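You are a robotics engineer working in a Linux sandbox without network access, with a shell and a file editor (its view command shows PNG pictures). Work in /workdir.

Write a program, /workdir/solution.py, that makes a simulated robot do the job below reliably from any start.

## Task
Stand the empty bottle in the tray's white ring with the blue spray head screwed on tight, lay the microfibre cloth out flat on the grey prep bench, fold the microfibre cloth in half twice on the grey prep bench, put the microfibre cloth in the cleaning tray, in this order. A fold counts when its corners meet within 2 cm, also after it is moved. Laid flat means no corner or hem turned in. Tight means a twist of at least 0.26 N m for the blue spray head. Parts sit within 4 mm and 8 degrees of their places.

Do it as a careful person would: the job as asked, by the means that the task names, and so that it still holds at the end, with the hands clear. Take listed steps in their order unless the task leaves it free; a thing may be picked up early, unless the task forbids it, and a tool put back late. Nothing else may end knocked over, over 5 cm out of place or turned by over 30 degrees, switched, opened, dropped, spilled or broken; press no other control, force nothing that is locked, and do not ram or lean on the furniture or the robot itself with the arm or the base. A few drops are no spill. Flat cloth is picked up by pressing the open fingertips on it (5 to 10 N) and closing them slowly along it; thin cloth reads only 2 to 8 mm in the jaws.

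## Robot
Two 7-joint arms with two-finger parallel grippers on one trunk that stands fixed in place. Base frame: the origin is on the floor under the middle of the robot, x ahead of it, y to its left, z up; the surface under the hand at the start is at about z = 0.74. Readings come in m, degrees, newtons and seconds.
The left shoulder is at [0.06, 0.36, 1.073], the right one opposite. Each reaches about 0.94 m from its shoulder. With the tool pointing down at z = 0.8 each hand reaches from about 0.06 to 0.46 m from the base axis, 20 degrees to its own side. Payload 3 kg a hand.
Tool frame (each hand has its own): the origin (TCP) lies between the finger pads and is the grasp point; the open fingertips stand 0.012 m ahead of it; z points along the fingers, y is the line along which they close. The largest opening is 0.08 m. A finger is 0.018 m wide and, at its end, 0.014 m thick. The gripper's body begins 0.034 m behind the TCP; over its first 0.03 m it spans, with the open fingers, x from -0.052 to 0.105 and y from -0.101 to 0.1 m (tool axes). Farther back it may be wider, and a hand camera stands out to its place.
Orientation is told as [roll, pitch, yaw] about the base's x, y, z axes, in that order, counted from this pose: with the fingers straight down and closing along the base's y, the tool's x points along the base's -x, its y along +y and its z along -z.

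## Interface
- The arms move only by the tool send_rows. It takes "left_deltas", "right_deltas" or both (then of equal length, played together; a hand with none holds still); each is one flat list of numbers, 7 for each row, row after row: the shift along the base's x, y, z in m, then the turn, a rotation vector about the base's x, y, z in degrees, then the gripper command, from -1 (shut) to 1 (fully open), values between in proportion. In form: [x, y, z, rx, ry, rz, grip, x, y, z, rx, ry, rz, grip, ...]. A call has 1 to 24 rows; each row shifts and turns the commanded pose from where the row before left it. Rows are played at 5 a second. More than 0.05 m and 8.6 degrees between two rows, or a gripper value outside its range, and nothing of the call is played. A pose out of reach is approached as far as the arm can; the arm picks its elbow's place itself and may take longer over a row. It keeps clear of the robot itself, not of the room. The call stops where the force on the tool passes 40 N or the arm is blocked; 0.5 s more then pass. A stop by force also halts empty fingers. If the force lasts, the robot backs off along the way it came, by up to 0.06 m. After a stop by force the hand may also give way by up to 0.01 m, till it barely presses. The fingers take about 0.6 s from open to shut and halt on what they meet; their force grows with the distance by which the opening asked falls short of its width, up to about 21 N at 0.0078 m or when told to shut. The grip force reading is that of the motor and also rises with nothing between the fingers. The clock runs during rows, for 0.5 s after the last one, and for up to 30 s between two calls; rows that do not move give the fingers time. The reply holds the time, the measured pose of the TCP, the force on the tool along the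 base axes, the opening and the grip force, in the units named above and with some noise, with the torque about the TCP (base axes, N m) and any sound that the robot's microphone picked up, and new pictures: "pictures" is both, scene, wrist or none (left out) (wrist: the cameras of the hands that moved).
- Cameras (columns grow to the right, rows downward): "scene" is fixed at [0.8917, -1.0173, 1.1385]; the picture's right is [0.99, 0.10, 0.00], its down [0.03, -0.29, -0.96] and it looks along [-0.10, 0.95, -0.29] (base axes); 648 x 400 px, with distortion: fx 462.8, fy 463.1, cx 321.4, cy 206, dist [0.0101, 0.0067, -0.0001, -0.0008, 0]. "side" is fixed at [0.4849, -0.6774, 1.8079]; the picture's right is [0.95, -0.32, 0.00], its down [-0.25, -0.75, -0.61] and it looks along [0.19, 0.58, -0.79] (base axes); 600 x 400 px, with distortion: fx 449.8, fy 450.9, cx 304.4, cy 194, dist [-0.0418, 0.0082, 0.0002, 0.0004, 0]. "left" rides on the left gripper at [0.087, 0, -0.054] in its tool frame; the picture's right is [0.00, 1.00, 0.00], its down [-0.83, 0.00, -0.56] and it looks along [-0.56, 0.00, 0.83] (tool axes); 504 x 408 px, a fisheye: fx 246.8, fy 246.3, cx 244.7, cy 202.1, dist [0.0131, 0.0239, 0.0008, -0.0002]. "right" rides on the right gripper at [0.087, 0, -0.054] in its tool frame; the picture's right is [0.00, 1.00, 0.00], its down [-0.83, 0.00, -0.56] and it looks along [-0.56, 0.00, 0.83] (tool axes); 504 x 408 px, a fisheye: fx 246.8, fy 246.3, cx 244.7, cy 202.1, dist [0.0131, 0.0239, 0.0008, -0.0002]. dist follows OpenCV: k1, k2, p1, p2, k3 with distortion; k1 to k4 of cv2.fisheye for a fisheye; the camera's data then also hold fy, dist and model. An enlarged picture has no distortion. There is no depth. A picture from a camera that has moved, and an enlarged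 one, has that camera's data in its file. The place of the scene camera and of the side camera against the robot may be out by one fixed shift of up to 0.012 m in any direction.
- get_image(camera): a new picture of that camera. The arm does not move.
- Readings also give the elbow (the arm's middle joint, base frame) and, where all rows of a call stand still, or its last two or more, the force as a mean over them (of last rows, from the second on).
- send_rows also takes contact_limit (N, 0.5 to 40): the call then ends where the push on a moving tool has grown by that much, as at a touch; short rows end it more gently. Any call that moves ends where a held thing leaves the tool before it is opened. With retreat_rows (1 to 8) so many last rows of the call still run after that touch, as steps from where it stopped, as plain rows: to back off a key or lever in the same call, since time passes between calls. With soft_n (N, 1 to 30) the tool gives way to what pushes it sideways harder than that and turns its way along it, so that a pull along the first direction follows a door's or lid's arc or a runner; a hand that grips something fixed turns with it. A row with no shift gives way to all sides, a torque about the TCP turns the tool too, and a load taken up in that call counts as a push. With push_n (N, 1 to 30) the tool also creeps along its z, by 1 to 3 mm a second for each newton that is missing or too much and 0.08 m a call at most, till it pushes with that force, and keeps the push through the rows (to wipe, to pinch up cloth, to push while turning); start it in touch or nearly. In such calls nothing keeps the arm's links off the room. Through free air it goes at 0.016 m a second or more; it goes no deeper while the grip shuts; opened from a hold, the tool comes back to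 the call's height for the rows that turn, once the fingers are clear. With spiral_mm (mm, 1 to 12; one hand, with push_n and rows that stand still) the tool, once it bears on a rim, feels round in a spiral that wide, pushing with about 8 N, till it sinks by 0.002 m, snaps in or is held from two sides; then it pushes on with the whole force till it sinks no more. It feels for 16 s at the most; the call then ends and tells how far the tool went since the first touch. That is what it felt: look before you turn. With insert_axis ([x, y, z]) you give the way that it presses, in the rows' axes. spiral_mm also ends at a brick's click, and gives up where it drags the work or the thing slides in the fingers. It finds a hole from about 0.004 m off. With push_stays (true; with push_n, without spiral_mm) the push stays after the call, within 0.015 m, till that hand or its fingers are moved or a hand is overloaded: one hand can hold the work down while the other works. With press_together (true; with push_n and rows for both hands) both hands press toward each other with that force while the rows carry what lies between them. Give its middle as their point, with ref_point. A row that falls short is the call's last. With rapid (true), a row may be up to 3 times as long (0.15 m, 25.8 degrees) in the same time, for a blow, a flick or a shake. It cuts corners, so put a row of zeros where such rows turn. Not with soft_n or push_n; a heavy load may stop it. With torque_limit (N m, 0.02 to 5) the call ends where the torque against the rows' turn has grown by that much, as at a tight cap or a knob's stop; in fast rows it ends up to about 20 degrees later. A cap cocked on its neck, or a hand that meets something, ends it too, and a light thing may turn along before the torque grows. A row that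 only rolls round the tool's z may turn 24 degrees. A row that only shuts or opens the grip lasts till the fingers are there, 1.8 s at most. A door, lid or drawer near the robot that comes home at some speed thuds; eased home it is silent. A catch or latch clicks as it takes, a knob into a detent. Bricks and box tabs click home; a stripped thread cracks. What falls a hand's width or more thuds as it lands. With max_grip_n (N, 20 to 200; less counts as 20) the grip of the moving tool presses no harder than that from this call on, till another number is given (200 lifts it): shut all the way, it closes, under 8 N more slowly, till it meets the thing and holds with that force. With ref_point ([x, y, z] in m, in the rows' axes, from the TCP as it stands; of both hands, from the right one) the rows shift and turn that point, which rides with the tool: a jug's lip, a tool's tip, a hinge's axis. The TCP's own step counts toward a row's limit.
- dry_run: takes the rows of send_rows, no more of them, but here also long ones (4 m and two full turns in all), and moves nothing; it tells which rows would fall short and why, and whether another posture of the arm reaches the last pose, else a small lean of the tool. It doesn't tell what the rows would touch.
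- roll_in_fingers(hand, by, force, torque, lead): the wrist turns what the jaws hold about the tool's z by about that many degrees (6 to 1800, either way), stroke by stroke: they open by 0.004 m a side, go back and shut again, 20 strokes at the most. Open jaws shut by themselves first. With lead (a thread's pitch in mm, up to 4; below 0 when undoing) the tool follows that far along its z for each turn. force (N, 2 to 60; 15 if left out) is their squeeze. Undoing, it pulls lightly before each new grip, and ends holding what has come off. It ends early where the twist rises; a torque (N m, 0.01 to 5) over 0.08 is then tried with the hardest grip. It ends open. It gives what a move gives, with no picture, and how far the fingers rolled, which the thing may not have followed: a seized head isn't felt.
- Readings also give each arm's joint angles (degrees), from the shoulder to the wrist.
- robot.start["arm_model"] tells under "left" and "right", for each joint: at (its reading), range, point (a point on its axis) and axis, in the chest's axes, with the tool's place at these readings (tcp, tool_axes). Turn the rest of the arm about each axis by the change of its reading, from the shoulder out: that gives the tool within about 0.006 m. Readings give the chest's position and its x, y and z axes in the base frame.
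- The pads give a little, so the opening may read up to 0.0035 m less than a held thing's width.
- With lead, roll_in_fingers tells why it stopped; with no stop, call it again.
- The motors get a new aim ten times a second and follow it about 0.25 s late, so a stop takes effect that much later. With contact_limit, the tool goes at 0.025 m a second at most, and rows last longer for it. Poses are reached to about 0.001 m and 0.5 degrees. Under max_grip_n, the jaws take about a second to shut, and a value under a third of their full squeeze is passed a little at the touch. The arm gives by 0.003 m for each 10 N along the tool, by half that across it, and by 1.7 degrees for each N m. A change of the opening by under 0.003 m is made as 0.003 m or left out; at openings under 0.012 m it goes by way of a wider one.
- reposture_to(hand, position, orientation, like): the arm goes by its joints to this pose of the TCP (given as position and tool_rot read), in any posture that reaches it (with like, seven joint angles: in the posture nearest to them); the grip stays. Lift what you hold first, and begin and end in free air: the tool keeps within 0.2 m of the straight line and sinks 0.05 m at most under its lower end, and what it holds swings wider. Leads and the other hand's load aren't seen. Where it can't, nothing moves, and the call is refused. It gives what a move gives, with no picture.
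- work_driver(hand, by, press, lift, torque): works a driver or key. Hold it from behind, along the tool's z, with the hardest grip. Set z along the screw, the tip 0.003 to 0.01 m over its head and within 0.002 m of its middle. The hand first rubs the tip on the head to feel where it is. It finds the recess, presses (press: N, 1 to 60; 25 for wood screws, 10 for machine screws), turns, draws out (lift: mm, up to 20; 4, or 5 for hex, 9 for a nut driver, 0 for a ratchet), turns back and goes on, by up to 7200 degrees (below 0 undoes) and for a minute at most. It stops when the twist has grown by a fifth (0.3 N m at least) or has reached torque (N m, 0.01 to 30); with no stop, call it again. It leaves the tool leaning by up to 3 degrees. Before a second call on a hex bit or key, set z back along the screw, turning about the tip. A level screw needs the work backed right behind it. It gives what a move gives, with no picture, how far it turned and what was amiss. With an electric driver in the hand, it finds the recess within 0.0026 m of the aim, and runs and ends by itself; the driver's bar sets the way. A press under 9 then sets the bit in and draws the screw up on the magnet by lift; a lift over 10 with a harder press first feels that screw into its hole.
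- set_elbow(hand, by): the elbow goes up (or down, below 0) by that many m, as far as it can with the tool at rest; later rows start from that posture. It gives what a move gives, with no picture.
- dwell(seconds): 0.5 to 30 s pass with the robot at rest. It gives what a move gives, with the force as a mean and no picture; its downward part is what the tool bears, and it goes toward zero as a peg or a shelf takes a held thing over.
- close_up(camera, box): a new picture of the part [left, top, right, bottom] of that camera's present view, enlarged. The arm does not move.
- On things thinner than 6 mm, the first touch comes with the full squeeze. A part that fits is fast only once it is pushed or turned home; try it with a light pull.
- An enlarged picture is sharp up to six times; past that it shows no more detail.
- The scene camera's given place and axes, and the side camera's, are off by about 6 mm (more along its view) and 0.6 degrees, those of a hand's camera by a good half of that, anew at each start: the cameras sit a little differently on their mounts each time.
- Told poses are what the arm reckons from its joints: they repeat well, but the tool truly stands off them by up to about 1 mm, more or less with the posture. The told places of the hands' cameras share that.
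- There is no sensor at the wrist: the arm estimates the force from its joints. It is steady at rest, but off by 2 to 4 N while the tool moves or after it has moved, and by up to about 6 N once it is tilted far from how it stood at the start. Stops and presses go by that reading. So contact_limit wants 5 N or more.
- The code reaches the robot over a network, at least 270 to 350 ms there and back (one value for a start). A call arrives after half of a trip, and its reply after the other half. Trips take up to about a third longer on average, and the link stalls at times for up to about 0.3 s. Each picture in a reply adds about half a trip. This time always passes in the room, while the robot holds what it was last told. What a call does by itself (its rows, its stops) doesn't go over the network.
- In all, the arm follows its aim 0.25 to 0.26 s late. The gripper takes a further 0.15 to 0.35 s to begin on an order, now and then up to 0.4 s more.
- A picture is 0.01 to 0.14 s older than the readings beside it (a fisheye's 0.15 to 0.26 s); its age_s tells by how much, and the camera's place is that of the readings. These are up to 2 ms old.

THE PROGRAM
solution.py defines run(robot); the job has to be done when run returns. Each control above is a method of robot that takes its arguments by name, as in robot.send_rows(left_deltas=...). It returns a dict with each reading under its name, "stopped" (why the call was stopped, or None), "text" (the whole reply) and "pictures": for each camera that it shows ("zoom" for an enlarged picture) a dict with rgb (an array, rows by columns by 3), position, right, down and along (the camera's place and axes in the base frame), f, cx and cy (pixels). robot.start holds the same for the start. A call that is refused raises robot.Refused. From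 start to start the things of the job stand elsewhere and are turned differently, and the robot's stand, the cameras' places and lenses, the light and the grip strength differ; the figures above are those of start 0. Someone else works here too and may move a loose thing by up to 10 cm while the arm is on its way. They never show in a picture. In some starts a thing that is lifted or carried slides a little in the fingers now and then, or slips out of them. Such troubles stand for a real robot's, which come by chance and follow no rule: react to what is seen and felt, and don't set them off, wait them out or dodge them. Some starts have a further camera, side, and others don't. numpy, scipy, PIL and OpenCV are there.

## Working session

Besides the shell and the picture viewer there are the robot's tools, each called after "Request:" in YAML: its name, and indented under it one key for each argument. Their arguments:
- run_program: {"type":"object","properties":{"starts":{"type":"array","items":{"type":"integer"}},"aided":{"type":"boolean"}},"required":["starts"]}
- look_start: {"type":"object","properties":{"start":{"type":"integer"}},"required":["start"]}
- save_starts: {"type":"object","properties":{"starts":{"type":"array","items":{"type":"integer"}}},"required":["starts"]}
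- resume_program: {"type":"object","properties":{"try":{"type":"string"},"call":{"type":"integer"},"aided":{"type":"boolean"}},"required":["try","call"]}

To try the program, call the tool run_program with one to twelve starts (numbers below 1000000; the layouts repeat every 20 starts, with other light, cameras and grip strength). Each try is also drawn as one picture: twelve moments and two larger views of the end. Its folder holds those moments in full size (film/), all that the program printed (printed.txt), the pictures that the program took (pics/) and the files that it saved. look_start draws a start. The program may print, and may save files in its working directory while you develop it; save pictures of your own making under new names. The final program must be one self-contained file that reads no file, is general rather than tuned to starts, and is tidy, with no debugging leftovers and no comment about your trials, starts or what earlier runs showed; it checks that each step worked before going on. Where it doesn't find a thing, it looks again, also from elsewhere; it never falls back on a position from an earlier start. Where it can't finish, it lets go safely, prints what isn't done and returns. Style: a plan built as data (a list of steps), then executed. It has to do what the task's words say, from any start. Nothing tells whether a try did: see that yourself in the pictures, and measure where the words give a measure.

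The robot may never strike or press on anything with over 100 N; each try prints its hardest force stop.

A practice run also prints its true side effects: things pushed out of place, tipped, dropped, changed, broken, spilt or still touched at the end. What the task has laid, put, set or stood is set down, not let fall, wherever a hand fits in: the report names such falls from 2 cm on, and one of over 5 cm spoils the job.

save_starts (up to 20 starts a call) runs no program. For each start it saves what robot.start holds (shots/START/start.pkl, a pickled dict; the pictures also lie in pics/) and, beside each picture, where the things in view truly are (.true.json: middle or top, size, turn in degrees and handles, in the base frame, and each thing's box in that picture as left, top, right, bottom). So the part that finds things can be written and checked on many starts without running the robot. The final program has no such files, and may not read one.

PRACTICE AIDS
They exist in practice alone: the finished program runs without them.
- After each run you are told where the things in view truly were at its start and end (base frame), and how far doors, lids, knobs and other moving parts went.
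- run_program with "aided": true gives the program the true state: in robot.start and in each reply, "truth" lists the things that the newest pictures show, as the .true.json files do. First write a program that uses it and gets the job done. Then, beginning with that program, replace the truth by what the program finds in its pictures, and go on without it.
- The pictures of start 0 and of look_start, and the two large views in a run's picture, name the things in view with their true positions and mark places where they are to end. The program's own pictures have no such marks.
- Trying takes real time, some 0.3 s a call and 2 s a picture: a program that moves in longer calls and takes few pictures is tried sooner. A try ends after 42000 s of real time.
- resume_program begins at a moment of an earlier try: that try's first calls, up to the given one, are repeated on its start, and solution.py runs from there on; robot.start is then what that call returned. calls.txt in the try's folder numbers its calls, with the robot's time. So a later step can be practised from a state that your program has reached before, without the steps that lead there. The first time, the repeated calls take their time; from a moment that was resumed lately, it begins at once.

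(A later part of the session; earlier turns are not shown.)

```bash
cd /workdir && wc -l src/* && cat src/a_geom.py src/b_see.py
```

```text
  225 src/a_geom.py
  310 src/b_see.py
  264 src/c_body.py
  407 src/d_bottle.py
  574 src/e_cloth.py
   90 src/f_plan.py
 1870 total
"""Screws the spray head on the bottle, stands it in the tray's ring, then flattens, folds and stows the cloth.

Lengths are in metres and angles in degrees, in the robot's base frame.
"""
from collections import namedtuple
from contextlib import suppress
from itertools import product

import cv2
import numpy as np
from scipy.optimize import least_squares
from scipy.spatial.transform import Rotation

HANDS = ('left', 'right')
SHOULDER = {'left': np.array([0.06, 0.36]), 'right': np.array([0.06, -0.36])}
OWN_SIDE = {'left': np.array([0.0, 1.0]), 'right': np.array([0.0, -1.0])}
CAMERA_ON_TOOL = np.array([0.087, 0.0, -0.054])
UP = np.array([0.0, 0.0, 1.0])
BENCH = 0.74


class Trouble(Exception):
    """A step did not go as it should."""


# ---------------------------------------------------------------- geometry

def turned(vector):
    """The rotation matrix of a rotation vector."""
    return Rotation.from_rotvec(np.asarray(vector, float), degrees=True).as_matrix()


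def tool_frame(roll=0.0, pitch=0.0, yaw=0.0):
    """The tool's axes as columns, for angles as the robot tells them."""
    return Rotation.from_euler('xyz', [roll, pitch, yaw], degrees=True).as_matrix() @ np.diag([-1.0, 1.0, -1.0])


def pointing_down(yaw):
    return tool_frame(yaw=yaw)


def frame_from(z_axis, x_axis):
    z_axis = unit(z_axis)
    x_axis = unit(x_axis - z_axis * (z_axis @ x_axis))
    return np.stack([x_axis, np.cross(z_axis, x_axis), z_axis], 1)


def unit(vector):
    vector = np.asarray(vector, float)
    return vector / np.linalg.norm(vector)


def distance(a, b):
    return float(np.linalg.norm(np.asarray(a) - b))


def bearing(vector):
    return float(np.degrees(np.arctan2(vector[1], vector[0])))


def heading(angle):
    return np.array([np.cos(np.radians(angle)), np.sin(np.radians(angle))])


def leftward(vector):
    return np.array([-vector[1], vector[0]])


def at(xy, z):
    return np.array([xy[0], xy[1], z])


def nearest_turn(angle, near, period=360.0):
    """The angle, shifted by whole periods to lie nearest to another."""
    return near + (angle - near + period / 2) % period - period / 2


def circle(radius, z, count=48):
    angles = np.linspace(0, 2 * np.pi, count, endpoint=False)
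    return np.stack([radius * np.cos(angles), radius * np.sin(angles), np.full(count, z)], 1)


# ---------------------------------------------------------------- cameras

class Picture:
    """A picture with the place of its camera; the rows of `axes` are its right, down and along."""

    def __init__(self, camera, data):
        self.camera = camera
        self.rgb = without_cast(data['rgb'])
        self.told_position = self.position = np.array(data['position'], float)
        self.told_axes = self.axes = np.array([data['right'], data['down'], data['along']], float)
        self.focal = np.array([data['f'], data.get('fy', data['f'])])
        self.centre = np.array([data['cx'], data['cy']])
        self.fisheye = data.get('model') == 'fisheye'
        self.dist = np.zeros(5) if data.get('dist') is None else np.array(data['dist'], float)

    def remount(self, error):
        """Allows for a camera that sits off its told place by a shift and a turn in its own axes."""
        self.position = self.told_position + error[:3] @ self.told_axes
        self.axes = turned(error[3:]).T @ self.told_axes
        return self

    def counted_from(self, place, frame):
        """Expresses the camera's place and axes in another frame."""
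        self.position, self.axes = (self.position - place) @ frame, self.axes @ frame
        return self

    def _stretch(self, squared):
        """By how much the lens scales a radius (for a fisheye, an angle) whose square is given."""
        k = self.dist
        if self.fisheye:
            return 1 + squared * (k[0] + squared * (k[1] + squared * (k[2] + squared * k[3])))
        return 1 + squared * (k[0] + squared * (k[1] + squared * k[4]))

    def pixels(self, points):
        local = (np.asarray(points, float) - self.position) @ self.axes.T
        radius = np.linalg.norm(local[..., :2], axis=-1, keepdims=True) + 1e-12
        depth = local[..., 2:]
        spread = np.arctan2(radius, depth) if self.fisheye else radius / np.maximum(depth, 1e-3)
        return local[..., :2] / radius * spread * self._stretch(spread ** 2) * self.focal + self.centre

    def rays(self, pixels):
        flat = (np.asarray(pixels, float) - self.centre) / self.focal
        radius = np.linalg.norm(flat, axis=-1, keepdims=True) + 1e-12
        spread = radius
        for _ in range(12):
            spread = radius / self._stretch(spread ** 2)
        angle = spread if self.fisheye else np.arctan(spread)
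        return np.concatenate([flat / radius * np.sin(angle), np.cos(angle)], -1) @ self.axes

    def on_level(self, pixels, z):
        """Where the rays through these pixels come down to the height z."""
        rays = self.rays(pixels)
        return self.position[:2] + rays[..., :2] * (z - self.position[2]) / np.minimum(rays[..., 2:], -1e-3)

    def shows(self, points):
        pixels = self.pixels(points)
        return np.all((pixels > 2) & (pixels < np.array(self.rgb.shape[1::-1]) - 3), axis=-1)

    def colours(self, pixels):
        pixels = pixels.astype(np.float32)
        return cv2.remap(self.rgb, pixels[..., 0], pixels[..., 1], cv2.INTER_LINEAR)

    def pixel_size(self, point):
        return distance(point, self.position) / self.focal[0]

    def box_round(self, pixels):
        low, high = pixels.min(0), pixels.max(0)
        half = 0.6 * (high - low).max() + 6
        size = np.array(self.rgb.shape[1::-1])
        return [int(v) for v in (*np.maximum((low + high) / 2 - half, 0), *np.minimum((low + high) / 2 + half, size))]


class Chart:
    """A picture redrawn as seen from above at one height: rows run along x, columns along y."""

    def __init__(self, picture, low, high, z, cell):
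        self.low, self.cell = np.array(low, float), cell
        x, y = np.meshgrid(np.arange(low[0], high[0], cell), np.arange(low[1], high[1], cell), indexing='ij')
        points = np.stack([x, y, np.full_like(x, z)], -1)
        pixels = picture.pixels(points)
        self.rgb = picture.colours(pixels)
        self.seen = picture.shows(points)
        if picture.fisheye:
            self.seen &= clear_of_hand(picture, pixels)

    def places(self, pixels):
        return self.low + np.asarray(pixels, float)[..., ::-1] * self.cell


def clear_of_hand(picture, pixels):
    """Whether these pixels of a hand's fisheye lie inside its image circle and off the open fingers and palm."""
    across, down = np.moveaxis((pixels - picture.centre) / picture.focal, -1, 0)
    return (np.hypot(across, down) < 1.1) & (down < np.where(np.abs(across) < 0.33, 0.55, 0.23))


def without_cast(rgb):
    """The picture, smoothed a little and balanced so that its greyish parts are neutral."""
    rgb = cv2.GaussianBlur(rgb.astype(np.float32), (0, 0), 0.8)
    low, high = rgb.min(-1), rgb.max(-1)
    greyish = rgb[(low > 0.6 * high) & (low > 40) & (high < 245)]
    if len(greyish) < 100:
        return rgb
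    return rgb / np.median(greyish / greyish.mean(1, keepdims=True), axis=0)


def yellowness(rgb):
    return (rgb[..., 1] - rgb[..., 2]) / (rgb[..., 1] + rgb[..., 2] + 10)


def yellow(rgb):
    return yellowness(rgb) > 0.3


def deep_yellow(rgb):
    return yellowness(rgb) > 0.72


def pale_yellow(rgb):
    """The label's colour, which is less deep than the cloth's, away from the cloth's blurred edges."""
    cloth = cv2.morphologyEx(deep_yellow(rgb).astype(np.uint8), cv2.MORPH_OPEN, np.ones((5, 5)))
    return yellow(rgb) & (cv2.dilate(cloth, np.ones((11, 11))) == 0)


def lightness(rgb):
    return np.log(rgb.mean(-1) + 10)


def blue(rgb):
    return (rgb[..., 2] - rgb[..., 0]) / (rgb[..., 2] + rgb[..., 0] + 20) > 0.14


def joined_blue(rgb):
    """As `blue`, for a close-up, with the strips of glare between the head's parts filled in."""
    return cv2.morphologyEx(cv2.medianBlur(blue(rgb).astype(np.uint8), 5), cv2.MORPH_CLOSE, np.ones((15, 15)))


def blobs(mask, least_area, least_width=3):
    """The outlines of a mask's patches, largest first."""
    brush = cv2.getStructuringElement(cv2.MORPH_ELLIPSE, (least_width | 1,) * 2)
    mask = cv2.morphologyEx(mask.astype(np.uint8), cv2.MORPH_OPEN, brush)
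    outlines, _ = cv2.findContours(mask, cv2.RETR_EXTERNAL, cv2.CHAIN_APPROX_NONE)
    outlines = sorted(outlines, key=cv2.contourArea, reverse=True)
    return [o[:, 0].astype(np.float32) for o in outlines if cv2.contourArea(o) >= least_area]


# ---------------------------------------------------------------- the things and how they look

STAND_TOP, STAND_RADIUS = 0.892, 0.012
TRAY_HALF, TRAY_RIM = np.array([0.15, 0.11]), 0.766
RING_TOP, RING_RADIUS, RING_WALL = 0.764, 0.0262, 0.0036
# The bottle's own origin is under its foot; these are heights over it.
LABEL_LOW, LABEL_HIGH, LABEL_RADIUS = 0.0595, 0.0937, 0.023
# The head's own origin is the point of its axis by which it is gripped, and its x points along the nozzle.
HEAD_IN_STAND, HEAD_ON_NECK, HEAD_SCREWED = 0.920, 0.937, 0.932
TUBE_LENGTH, NOZZLE_X, NOZZLE_RADIUS = 0.165, 0.033, 0.0074
HEAD_SIDE = np.array([[-26.0, 6.5, -3.2], [-25.3, 8.4, -3.3], [-19.6, 7.0, 7.8], [-15.8, 8.9, 10.1],
                      [-10.3, 8.8, 12.3], [24.1, 8.8, 12.7], [25.8, 6.1, 12.7], [25.4, 8.1, 4.1]]) / 1000
HEAD_HULL = np.concatenate([HEAD_SIDE, HEAD_SIDE * [1, -1, 1], circle(0.014, -0.0397), circle(0.014, -0.0197)])
CLOTH_LENGTH, CLOTH_WIDTH, FOLDED_TOP = 0.333, 0.254, 0.755
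DIRECTIONS = circle(1.0, 0.0, 36)[:, :2]

# What one picture shows of a thing: the pixels of its outline or rim.
Sighting = namedtuple('Sighting', 'picture pixels')
Tray = namedtuple('Tray', 'middle along score')
# A corner of an outline, with its angle close to the point and farther from it.
Tip = namedtuple('Tip', 'place outward angle wide_angle')


class Mount:
    """What is known of how a hand's camera sits off its told place."""

    def __init__(self):
        self.error = np.zeros(6)
        self.spread = np.diag([0.0022, 0.0022, 0.006, 0.25, 0.25, 0.25])


def pose_frame(pose):
    """A pose is a place, a lean about x and y, and a yaw."""
    return turned([pose[3], pose[4], 0]) @ turned([0, 0, pose[5]])


def fit_pose(sightings, misfit, guess, spread, mount=None):
    """The pose that explains the sightings best, and the typical misfit left. A mount is refined along with it."""
    guess, spread = np.asarray(guess, float), np.asarray(spread, float)

    def misfits(x):
        if mount:
            for sighting in sightings:
                sighting.picture.remount(mount.error + mount.spread @ x[6:])
        return np.concatenate([misfit(sighting, guess + spread * x[:6]) for sighting in sightings])

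    def residuals(x, tolerance):
        scaled = misfits(x) / tolerance
        return np.concatenate([np.sign(scaled) * np.sqrt(np.log1p(scaled ** 2)), x])

    x = np.zeros(12 if mount else 6)
    for tolerance in (0.003, 0.0005):
        result = least_squares(residuals, x, args=(tolerance,), max_nfev=30)
        x = result.x
    left_over = float(np.percentile(np.abs(misfits(x)), 80))
    if mount and left_over < 0.0006:
        doubt = np.linalg.inv(result.jac.T @ result.jac)[6:, 6:] + 0.01 * np.eye(6)
        mount.error, mount.spread = mount.error + mount.spread @ x[6:], mount.spread @ np.linalg.cholesky(doubt)
    return guess + spread * x[:6], left_over


def outline_misfit(sighting, points, directions=DIRECTIONS):
    """By how much the picture of these points stands out beyond the outline seen, in each direction."""
    picture = sighting.picture
    gaps = (picture.pixels(points) @ directions.T).max(0) - (sighting.pixels @ directions.T).max(0) - 0.5
    return gaps * picture.pixel_size(points.mean(0))


def head_misfit(sighting, pose):
    """The parts of the collar that lie behind the white nozzle and trigger are left out."""
    frame = pose_frame(pose)
    sights = (sighting.picture.position - pose[:3]) @ frame - HEAD_HULL
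    crossing = HEAD_HULL + sights * (NOZZLE_X - HEAD_HULL[:, :1]) / np.maximum(sights[:, :1], 1e-6)
    hidden = (HEAD_HULL[:, 2] < -0.01) & (np.abs(crossing[:, 1]) < NOZZLE_RADIUS) & (crossing[:, 2] < 0.014)
    return outline_misfit(sighting, HEAD_HULL[~hidden] @ frame.T + pose[:3])


def label_misfit(sighting, pose):
    """Only the label's lower edge and sides count: its upper edge runs out into the clear wall."""
    picture, frame = sighting.picture, pose_frame(pose)
    eye = (picture.position - pose[:3]) @ frame
    half = np.arccos(min(LABEL_RADIUS / np.linalg.norm(eye[:2]), 0.9))
    angles = np.arctan2(eye[1], eye[0]) + np.linspace(-half, half, 31)
    arc = LABEL_RADIUS * np.stack([np.cos(angles), np.sin(angles), 0 * angles], 1)
    points = np.concatenate([arc + LABEL_LOW * UP, arc + LABEL_HIGH * UP]) @ frame.T + pose[:3]
    down = bearing(picture.pixels(points[15]) - picture.pixels(points[46]))
    return outline_misfit(sighting, points, np.stack([heading(down + turn) for turn in range(-85, 86, 10)]))


def ring_misfit(sighting, pose):
    return np.linalg.norm(sighting.picture.on_level(sighting.pixels, pose[2]) - pose[:2], axis=1) - RING_RADIUS


def fit_head(sightings, guess, height_doubt, lean_doubt, mount=None):
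    """The pose of the standing head near this guess, whichever way it is turned."""
    fits = [fit_pose([sighting], head_misfit, [*guess[:5], yaw], [0.02, 0.02, max(height_doubt, 0.004), 0, 0, 60])
            for sighting in sightings for yaw in (0, 90, 180, 270)]
    yaw = min(fits, key=lambda fit: fit[1])[0][5]
    middle = np.mean([pose[:2] for pose, _ in fits if abs(nearest_turn(pose[5] - yaw, 0)) < 15], axis=0)
    doubts = [0.02, 0.02, height_doubt, lean_doubt, lean_doubt, 20]
    return min((fit_pose(sightings, head_misfit, [*middle, *guess[2:5], yaw + turn], doubts, mount)
                for turn in ((0, 90, 180, 270) if lean_doubt else (0,))), key=lambda fit: fit[1])


def head_front(picture):
    """The pixels of the head's upper front corners, from the step to the white nozzle, where glare may hide the blue."""
    line = np.arange(0.014, 0.038, 0.0001)[:, None] * [1, 0, 0] + HEAD_SIDE[6] * UP
    band = line + np.linspace(-0.003, 0.003, 7)[:, None, None] * [0, 1, 0]
    red = cv2.GaussianBlur(picture.colours(picture.pixels(band))[..., 0].mean(0, keepdims=True), (11, 1), 0)[0]
    return picture.pixels([line[np.gradient(red).argmax()] + HEAD_SIDE[6] * [0, side, 0] for side in (1, -1)])


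def patches(picture, colour, z, smallest, largest):
    """The patches of a colour whose breadth at the height z is within these bounds, as (place, outline)."""
    found = []
    for outline in blobs(colour(picture.rgb), 12):
        place = at(picture.on_level(outline.mean(0), z), z)
        breadth = np.sqrt(cv2.contourArea(outline)) * picture.pixel_size(place)
        if smallest < breadth < largest:
            found.append((place, outline))
    return found


def heads_in(picture, z):
    return patches(picture, blue, z - 0.005, 0.018, 0.055)


def labels_in(picture, z=BENCH + (LABEL_LOW + LABEL_HIGH) / 2, colour=pale_yellow):
    """As `patches`, with each place moved from the label's face to the bottle's axis."""
    return [(place + 0.017 * at(unit((place - picture.position)[:2]), 0), outline)
            for place, outline in patches(picture, colour, z, 0.016, 0.05)]


def agreed_place(pictures, find):
    """The place over the bench at which most pictures, two at least, show the thing."""
    found = [[place for place, _ in find(picture)] for picture in pictures]

    def votes(place):
        return sum(any(np.linalg.norm(np.cross(unit(other - picture.position), place - picture.position)) < 0.025
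                       for other in others) for picture, others in zip(pictures, found))

    ranked = [(votes(place), -distance(place, picture.position), tuple(place))
              for picture, places in zip(pictures, found) if picture.fisheye
              for place in places if 0.25 < place[0] < 1.0 and -0.5 < place[1] < 0.8]
    return np.array(max(ranked)[2]) if ranked and max(ranked)[0] >= 2 else None


def bench_edge_in(picture):
    """The x of the bench's near edge: the last long step from a darker grey to a lighter one."""
    chart = Chart(picture, [0.1, picture.position[1] - 0.35], [0.5, picture.position[1] + 0.2], BENCH, 0.002)
    light = lightness(chart.rgb)
    steps = np.median(np.where(chart.seen[4:] & chart.seen[:-4], light[4:] - light[:-4], 0), axis=1)
    rows = np.flatnonzero(steps > 0.14)
    return chart.places([0, rows[-1]])[0] if len(rows) else None


def tray_in(picture):
    """The tray, as the best match of its dark rim against the lighter bench."""
    chart = Chart(picture, [0.1, 0.0], [0.95, 0.9], TRAY_RIM, 0.003)
    light = lightness(chart.rgb)
    light[~chart.seen] = np.median(light[chart.seen])
    offsets = np.stack(np.mgrid[-70:71, -70:71], -1) * chart.cell
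    over_bench = (chart.seen & (np.arange(len(light))[:, None] * chart.cell + chart.low[0] > 0.3)).astype(np.uint8)
    matches = []
    for yaw in range(-90, 90, 3):
        along = heading(yaw)
        outside = (np.abs(offsets @ np.stack([along, leftward(along)], 1)) - TRAY_HALF).max(-1)
        bench, rim = (outside > 0.002) & (outside < 0.012), (outside < -0.002) & (outside > -0.012)
        _, score, _, pixel = cv2.minMaxLoc(cv2.filter2D(light, -1, bench / bench.sum() - rim / rim.sum()), over_bench)
        matches.append((score, pixel, yaw))
    score, pixel, yaw = max(matches)
    return Tray(chart.places(pixel), heading(yaw), score) if score > 0.7 else None


def ring_in(picture, near, within):
    """The middle of a light ring on a dark ground."""
    chart = Chart(picture, near - within, near + within, RING_TOP, 0.001)
    light = np.where(chart.seen, lightness(chart.rgb), 0).astype(np.float32)
    ridge = cv2.dilate(light, np.ones((3, 3)))

    def moved(image, offset):
        return np.roll(image, tuple(-np.round(offset / chart.cell).astype(int)), (0, 1))

    score = np.mean([np.clip(moved(ridge, way * RING_RADIUS)
                             - np.maximum(moved(light, way * 0.017), moved(light, way * 0.035)), -1, 1)
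                     for way in DIRECTIONS[::2]], axis=0)
    _, best, _, pixel = cv2.minMaxLoc(cv2.GaussianBlur(score, (0, 0), 1.0))
    return chart.places(pixel) if best > 0.3 else None


def ring_rim(picture, middle):
    """Pixels along the middle of the ring's top face, found between its two edges."""
    radii = np.arange(RING_RADIUS - 0.006, RING_RADIUS + 0.006, 0.0001)
    pixels = picture.pixels(at(middle, RING_TOP) + circle(1.0, 0.0, 36)[:, None] * radii[None, :, None])
    slope = np.gradient(cv2.GaussianBlur(picture.colours(pixels).mean(-1), (9, 1), 0), axis=1)
    wall = round(RING_WALL / 0.0001)
    return pixels[np.arange(36), (slope[:, :-wall] - slope[:, wall:]).argmax(1) + wall // 2]


class Cloth:
    """The cloth's outline on the bench, with a point to about each millimetre."""

    def __init__(self, outline, whole):
        self.outline, self.whole = outline, whole
        self.spread = cv2.contourArea(outline.astype(np.float32)) / (CLOTH_LENGTH * CLOTH_WIDTH)
        box = cv2.boxPoints(cv2.minAreaRect((1000 * outline).astype(np.float32))) / 1000
        self.middle = box.mean(0)
        box = box[np.argsort([bearing(corner - self.middle) for corner in box])]
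        first = int(np.argmin([(box[i] + box[i - 1])[0] for i in range(4)]))
        # The corners of the enclosing rectangle: near left, near right, far left, far right.
        self.box = box[[first - 1, first, first - 2, first - 3]]
        self.depth, self.breadth = distance(self.box[0], self.box[2]), distance(self.box[0], self.box[1])
        self.away, self.across = unit(self.box[2] - self.box[0]), unit(self.box[0] - self.box[1])
        self.corners = np.array([self.farthest(unit(sign_x * self.away + sign_y * self.across))
                                 for sign_x, sign_y in ((-1, 1), (-1, -1), (1, 1), (1, -1))])
        self.tips = self._tips()

    def farthest(self, way):
        reach = self.outline @ way
        return self.outline[reach > reach.max() - 0.0007].mean(0)

    def reach(self, near, outward):
        """By how much the outline stands out beyond this place, which is close to an edge."""
        out, along = ((self.outline - near) @ np.stack([outward, leftward(outward)], 1)).T
        edge = out[(np.abs(out) < 0.035) & (np.abs(along) < 0.01)]
        if not len(edge):
            raise Trouble('the cloth is not where it was')
        return np.percentile(edge, 60)

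    def corner_of(self, hold):
        """Where the edge of a hold, taken at the hold itself, meets the next edge."""
        along = -unit(hold.offset)
        return (hold.tip + hold.outward * self.reach(hold.tip + hold.offset, hold.outward)
                + along * self.reach(hold.tip - 0.018 * hold.outward, along))

    def tip_near(self, place, within):
        tip = min(self.tips, key=lambda tip: distance(tip.place, place), default=None)
        return tip if tip and distance(tip.place, place) < within else None

    def _bends(self, arm):
        """At each point of the outline, the middle line and the angle of the chords to the points this far along it."""
        before, after = (np.roll(self.outline, shift, 0) - self.outline for shift in (arm, -arm))
        before, after = (way / (np.linalg.norm(way, axis=1, keepdims=True) + 1e-9) for way in (before, after))
        return before + after, np.degrees(np.arccos(np.clip((before * after).sum(1), -1, 1)))

    def _tips(self):
        (inwards, angles), (_, wide_angles) = self._bends(22), self._bends(40)
        tips, outline = [], self.outline.astype(np.float32)
        for i in np.argsort(angles)[:np.count_nonzero(angles < 150)]:
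            place, inward = self.outline[i], unit(inwards[i])
            if (all(distance(place, tip.place) > 0.02 for tip in tips)
                    and cv2.pointPolygonTest(outline, tuple(place + 0.005 * inward), False) > 0):
                tips.append(Tip(place, -inward, angles[i], wide_angles[i]))
        return tips


def cloth_in(picture, near, within, z=BENCH + 0.003):
    """The largest deep yellow patch round this place."""
    chart = Chart(picture, near - within, near + within, z, 0.001)
    deep = deep_yellow(chart.rgb) & chart.seen
    hidden = cv2.dilate((~chart.seen).astype(np.uint8), np.ones((5, 5)), borderType=cv2.BORDER_CONSTANT, borderValue=1)
    for outline in blobs(yellow(chart.rgb) & chart.seen, 1500):
        inside = cv2.fillPoly(np.zeros(deep.shape, np.uint8), [outline.astype(np.int32)], 1) > 0
        if deep[inside].mean() > 0.3:
            return Cloth(chart.places(outline), whole=not hidden[inside].any())
    return None


def top_edge(picture, near, outward):
    """A place on the edge of the uppermost layer, and its direction: the innermost light hem that ends in a step down."""
    cell, choices = 0.00025, []
    offsets = np.arange(-0.04, 0.012, cell)

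    def band(image, start, end):
        return np.mean([np.roll(image, -shift, 1) for shift in range(round(start / cell), round(end / cell))], axis=0)

    for slant in range(-16, 17):
        way = heading(bearing(outward) + 90 + slant)
        places = near + offsets[:, None] * outward + np.arange(-0.01, 0.01, cell)[:, None, None] * way
        rgb = picture.colours(picture.pixels(np.insert(places, 2, FOLDED_TOP, -1)))
        light = lightness(rgb[..., :2])
        hem = np.clip(band(light, -0.00275, -0.0005) - band(light, -0.006, -0.00375), -0.1, 0.12).mean(0)
        step = np.clip(band(light, -0.002, -0.0005) - band(light, 0, 0.001), -0.1, 0.12).mean(0)
        beyond = 1 - yellow(rgb).mean(0)
        found = (offsets > -0.034) & ((hem > 0.04) & (step > 0.05) | (beyond > 0.5))
        if found.any():
            i = found.argmax() + np.argmax((hem + step)[found.argmax():][:6])
            choices.append((offsets[i], hem[i] + step[i], way))
    if not choices:
        raise Trouble('the cloth is not where it was')
    innermost = min(offset for offset, _, _ in choices)
    offset, _, way = max((choice for choice in choices if choice[0] < innermost + 0.0025), key=lambda choice: choice[1])
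    return near + offset * outward, way


def corner_gap(picture, near, away, outward):
    """How far apart the corners of the layers lie at this place: those in the outline and that of the uppermost layer."""
    chart = Chart(picture, near - 0.045, near + 0.045, FOLDED_TOP, 0.0005)
    outlines = blobs(yellow(chart.rgb) & chart.seen, 2000)
    if not outlines:
        raise Trouble('the cloth is not where it was')
    outline = chart.places(outlines[0])
    tips = [outline[np.argmax(outline @ way)] for way in (away + 0.3 * outward, outward + 0.3 * away)]
    corner = away * (tips[0] @ away) + outward * (tips[1] @ outward)
    side, side_way = top_edge(picture, corner - 0.028 * away, outward)
    front, front_way = top_edge(picture, side + 0.028 * away - 0.015 * outward, away)
    tips.append(side + side_way * ((front - side) @ leftward(front_way)) / (side_way @ leftward(front_way)))
    return max(distance(one, other) for one in tips for other in tips)
```

```bash
cd /workdir && cat src/c_body.py
```

```text
# ---------------------------------------------------------------- the robot

# A waypoint of one hand; what is None stays as it is. `step` is the longest shift of a row on the way to it.
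To = namedtuple('To', 'place frame opening rows step ramp', defaults=(None, None, None, 1, None, False))
# An upright obstacle.
Post = namedtuple('Post', 'place radius top')
OPEN, SHUT = 0.08, 0.0
WRIST_BEHIND_TOOL, TIPS_AHEAD = 0.21, 0.012
CRUISE = 1.0
# A wall shelf hangs over the back of the bench, this far behind its near edge.
SHELF_FROM_EDGE, SHELF_UNDERSIDE = 0.455, 1.385
OUT_OF_REACH, HANDS_MEET = 'a pose is out of reach', 'the hands would meet'
# Points on the underside of a hand in its own axes: fingers, palm, the box on its back, camera and flange.
HAND_BULK = np.array([(0, y, z) for y, z in ((0, 0.012), (0.025, 0.012), (0.05, 0.005), (0.065, -0.02))]
                     + [(x, y, -0.036) for x in (-0.018, 0.018) for y in (0.02, 0.04, 0.06, 0.08, 0.1)]
                     + [(x, 0.015, -0.048) for x in (-0.052, -0.035, 0.04, 0.06, 0.08, 0.1, 0.112)]
                     + [(x, y, -0.11) for x, y in ((-0.05, 0.0), (-0.035, 0.035), (0.035, 0.035))])
HAND_BULK = np.concatenate([HAND_BULK, HAND_BULK * [1, -1, 1]])
# The hand and the wrist behind it as balls: middles in the hand's axes, and radii.
HAND_BALLS = np.array([(*point, 0.008) for point in HAND_BULK] + [(0, 0, -z, 0.075) for z in (0.19, 0.25, 0.31)])


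def wait(rows):
    return To(rows=rows)


def grip_command(opening):
    return float(np.clip(2 * opening / OPEN - 1, -1, 1))


class Body:
    """Moves the hands through waypoints, takes pictures and keeps the newest readings."""

    def __init__(self, robot):
        self.robot = robot
        self.readings = dict(robot.start)
        self.cameras = list(robot.start['pictures'])
        self.mounts = {hand: Mount() for hand in HANDS}
        self.openings = {hand: self.width(hand) for hand in HANDS}
        self.aims = {}
        self.posts = {}
        self.shelf = np.inf

    def place(self, hand):
        return np.array(self.readings[hand + '_position'])

    def frame(self, hand):
        return tool_frame(*self.readings[hand + '_tool_rot'])

    def tips(self, hand):
        return self.place(hand) + TIPS_AHEAD * self.frame(hand)[:, 2]

    def yaw(self, hand):
        return yaw_of(hand, *self.aim(hand))

    def width(self, hand):
        return self.readings[hand + '_width']

    def aim(self, hand):
        return self.aims.get(hand) or (self.place(hand), self.frame(hand))

    def is_at(self, hand, goal):
        place, frame = self.aim(hand)
        return (distance(place, goal.place) < 0.001 and np.allclose(frame, goal.frame, atol=0.01)
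                and goal.opening in (None, self.openings[hand]))

    def clearance(self, place, frame):
        """The gap between a hand in this pose and the nearest post."""
        points = HAND_BULK @ frame.T + place
        return min((np.hypot(np.maximum(np.linalg.norm(points[:, :2] - post.place, axis=1) - post.radius, 0),
                             np.maximum(points[:, 2] - post.top, 0)).min() for post in self.posts.values()),
                   default=1.0)

    def track(self, hand, rows):
        """The poses that a hand goes through in these rows, from the present one on."""
        poses = [self.aim(hand)]
        for row in np.repeat(np.reshape(rows, (-1, 7)), 3, axis=0) / 3:
            poses.append((poses[-1][0] + row[:3], turned(row[3:6]) @ poses[-1][1]))
        return poses

    def passes_posts(self, hand, rows):
        gaps = [self.clearance(*pose) for pose in self.track(hand, rows)]
        return min(gaps) >= min(0.008, gaps[0] - 0.001)

    def keeps_apart(self, rows):
        """Whether two hands that work side by side stay clear of each other."""
        still = np.zeros_like(next(iter(rows.values())))
        pairs = zip(*(self.track(hand, rows.get(hand, still)) for hand in HANDS))
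        gaps = [room_between(*pair) if max(frame[2, 2] for _, frame in pair) < -0.7 else 1.0 for pair in pairs]
        return min(gaps) >= min(0.02, gaps[0] - 0.002)

    def raise_elbow(self, hand):
        """Brings an elbow that has swung aside, where it may be in the other arm's way, back over its arm."""
        wrist = self.place(hand) - WRIST_BEHIND_TOOL * self.frame(hand)[:, 2]
        aside = (self.readings[hand + '_elbow'][:2] - SHOULDER[hand]) @ leftward(unit(wrist[:2] - SHOULDER[hand]))
        if abs(aside) > 0.1:
            with suppress(self.robot.Refused):
                self.readings.update(self.robot.set_elbow(hand=hand, by=0.25))

    def travel(self, **goals):
        """Brings hands through free air to their goals, or near them where an arm gets no farther."""
        def go(hands):
            routes = {hand: self._route(hand, goals[hand]) for hand in hands if not self.is_at(hand, goals[hand])}
            return self.move(step=0.05, turn=15, may_stop=True, **routes) if routes else None

        goals = {hand: self.clear_of_shelf(goal) for hand, goal in goals.items()}
        stops = {go(goals)}
        for _ in range(3):
            if not stops & {OUT_OF_REACH, HANDS_MEET}:
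                break
            stops = set()
            for hand in sorted(goals, key=lambda hand: -abs(goals[hand].place[1])):
                self.raise_elbow(hand)
                stops.add(stop := go([hand]))
                if stop == OUT_OF_REACH:
                    offset = goals[hand].place[:2] - SHOULDER[hand]
                    easier = at(unit(offset), 0) * 0.02 * np.sign(0.5 - np.linalg.norm(offset))
                    goals[hand] = goals[hand]._replace(place=goals[hand].place + easier)
        if stops != {None}:
            raise Trouble(max(filter(None, stops)))

    def clear_of_shelf(self, goal):
        """The waypoint, drawn back if the wrist would reach the shelf there."""
        top = goal.place - 0.39 * goal.frame[:, 2]
        excess = max(top[0] + 0.05 - self.shelf, 0) * (top[2] + 0.015 > SHELF_UNDERSIDE)
        return goal._replace(place=goal.place - [excess, 0, 0])

    def _route(self, hand, goal):
        """Up, across and down, over the posts if need be."""
        def above(place, frame, level):
            raised = at(place, max(level, place[2]))
            return self.clear_of_shelf(To(within_reach(hand, raised, frame), frame)).place if level > place[2] + 0.05 else raised

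        here, frame = self.aim(hand)
        for floor in (0.0, CRUISE):
            level = max(here[2], goal.place[2], floor)
            route = [To(above(here, frame, min(level, CRUISE + 0.03))), goal._replace(place=above(goal.place, goal.frame, level)),
                     To(goal.place), wait(1)]
            if self.passes_posts(hand, self._rows({hand: route}, 0.05, 15)[0][hand]):
                break
        return route

    def picture(self, camera, box=None):
        if box is None:
            reply = self.robot.get_image(camera=camera)
        else:
            reply = self.robot.close_up(camera=camera, box=box)
        self.readings.update(reply)
        picture = Picture(camera, reply['pictures'][camera if box is None else 'zoom'])
        return picture.remount(self.mounts[camera].error) if camera in self.mounts else picture

    def move(self, step=0.045, turn=12.0, may_stop=False, left=None, right=None, **options):
        """Plays both hands' waypoints in time with each other. Returns why the robot stopped early, if it did."""
        paths = {hand: [path] if isinstance(path, To) else path
                 for hand, path in zip(HANDS, (left, right)) if path}
        rows, ends = self._rows(paths, step, turn)
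        if not all(self.passes_posts(hand, rows[hand]) for hand in rows):
            raise Trouble('a hand would strike the stand or the bottle')
        if not self.keeps_apart(rows):
            if may_stop:
                return HANDS_MEET
            raise Trouble(HANDS_MEET)
        if 'push_n' not in options and any(np.linalg.norm(row[:3]) > 0.0499 or np.linalg.norm(row[3:6]) > 8.55
                                           for hand in rows for row in rows[hand]):
            options['rapid'] = True
        for first in range(0, max(map(len, rows.values())), 24):
            part = {hand: rows[hand][first:first + 24] for hand in rows}
            deltas = {hand + '_deltas': np.ravel(part[hand]).tolist() for hand in part}
            reply = self.robot.send_rows(**deltas, **options)
            self.readings.update(reply)
            self.openings.update({hand: (part[hand][-1][6] + 1) * OPEN / 2 for hand in part})
            stop = reply['stopped'] or (OUT_OF_REACH if 'out of reach' in reply['text'] else None)
            if stop:
                self.aims.clear()
                if may_stop:
                    return stop
                raise Trouble(stop)
        for hand in paths:
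            self.aims[hand] = None if 'push_n' in options else ends[hand]
        return None

    def _rows(self, paths, step, turn):
        state = {hand: (*self.aim(hand), grip_command(self.openings[hand])) for hand in paths}
        rows = {hand: [] for hand in paths}
        for index in range(max(map(len, paths.values()))):
            legs, count = {}, 1
            for hand, path in paths.items():
                goal = path[index] if index < len(path) else To()
                place, frame, grip = state[hand]
                state[hand] = (place if goal.place is None else np.asarray(goal.place, float),
                               frame if goal.frame is None else goal.frame,
                               grip if goal.opening is None else grip_command(goal.opening))
                shift = state[hand][0] - place
                swing = swing_between(hand, (place, frame), state[hand][:2])
                count = max(count, goal.rows, int(np.ceil(np.linalg.norm(shift) / (goal.step or step) - 1e-6)),
                            int(np.ceil(np.linalg.norm(swing) / turn - 1e-6)))
                legs[hand] = (np.concatenate([shift, swing]), grip if goal.ramp else state[hand][2], state[hand][2])
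            for hand, (change, grip_before, grip_after) in legs.items():
                grips = np.linspace(grip_before, grip_after, count + 1)[1:]
                rows[hand] += [[*(change / count), grip] for grip in grips]
        return rows, {hand: state[hand][:2] for hand in paths}


def room_between(*poses):
    """The gap between two hands in these poses."""
    first, second = (HAND_BALLS[:, :3] @ frame.T + place for place, frame in poses)
    return (np.linalg.norm(first[:, None] - second, axis=-1) - HAND_BALLS[:, 3] - HAND_BALLS[:, 3:]).min()


def middle_yaw(hand, place):
    """The yaw at which the wrist can turn about 135 degrees either way."""
    return bearing(place[:2] - SHOULDER[hand]) + (45 if hand == 'right' else -45)


def yaw_of(hand, place, frame):
    """A hand's turn about the vertical, counted round the middle of its wrist's range."""
    return nearest_turn(bearing(-frame[:2, 0]), middle_yaw(hand, place))


def swing_between(hand, start, end):
    """The rotation vector from one pose to another, by the way round that the wrist can go."""
    swing = Rotation.from_matrix(end[1] @ start[1].T).as_rotvec(degrees=True)
    both_down = max(start[1][2, 2], end[1][2, 2]) < -0.5
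    if both_down and abs(swing[2]) > 60 and swing[2] * (yaw_of(hand, *end) - yaw_of(hand, *start)) < 0:
        swing -= 360 * unit(swing)
    return swing


def yaw_closing_along(hand, place, axis):
    """The handier of the two yaws at which the fingers close along this axis."""
    return nearest_turn(bearing(axis) + 90, middle_yaw(hand, place) + (-23 if hand == 'right' else 23), 180)


def beyond_reach(hand, wrist):
    """By how much a place of the wrist lies too far from its shoulder (below 0: too near), and in which direction."""
    offset = wrist[:2] - SHOULDER[hand]
    radius, longest = np.linalg.norm(offset), np.sqrt(0.69 ** 2 - (wrist[2] - 1.073) ** 2) + 0.085
    return max(radius - longest, 0) - max(0.34 - radius, 0), offset / radius


def leaning(hand, place, yaw, **details):
    """A waypoint with the tool pointing down, or leaning as much as it must to get there."""
    excess, way = beyond_reach(hand, place + WRIST_BEHIND_TOOL * UP)
    lean = np.degrees(np.arcsin(np.clip(excess / 0.17, -0.55, 0.55)))
    return To(place, turned(at(-leftward(way), 0) * lean) @ pointing_down(yaw), **details)


def tilted(goal, toward, angle):
    """The waypoint with the wrist swung about the fingertips in a level direction."""
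    frame = turned(at(leftward(toward), 0) * angle) @ goal.frame
    return goal._replace(place=goal.place + TIPS_AHEAD * (goal.frame - frame)[:, 2], frame=frame)


def within_reach(hand, place, frame):
    excess, way = beyond_reach(hand, place - WRIST_BEHIND_TOOL * frame[:, 2])
    return place - at(way, 0) * excess


def overlooking(hand, spot, height, yaw):
    """A waypoint that puts the hand's camera over this spot, or as near to that as the arm reaches."""
    frame = tool_frame(0, 17, yaw)
    return To(within_reach(hand, at(spot, BENCH + height) - frame @ CAMERA_ON_TOOL, frame), frame, OPEN)
```

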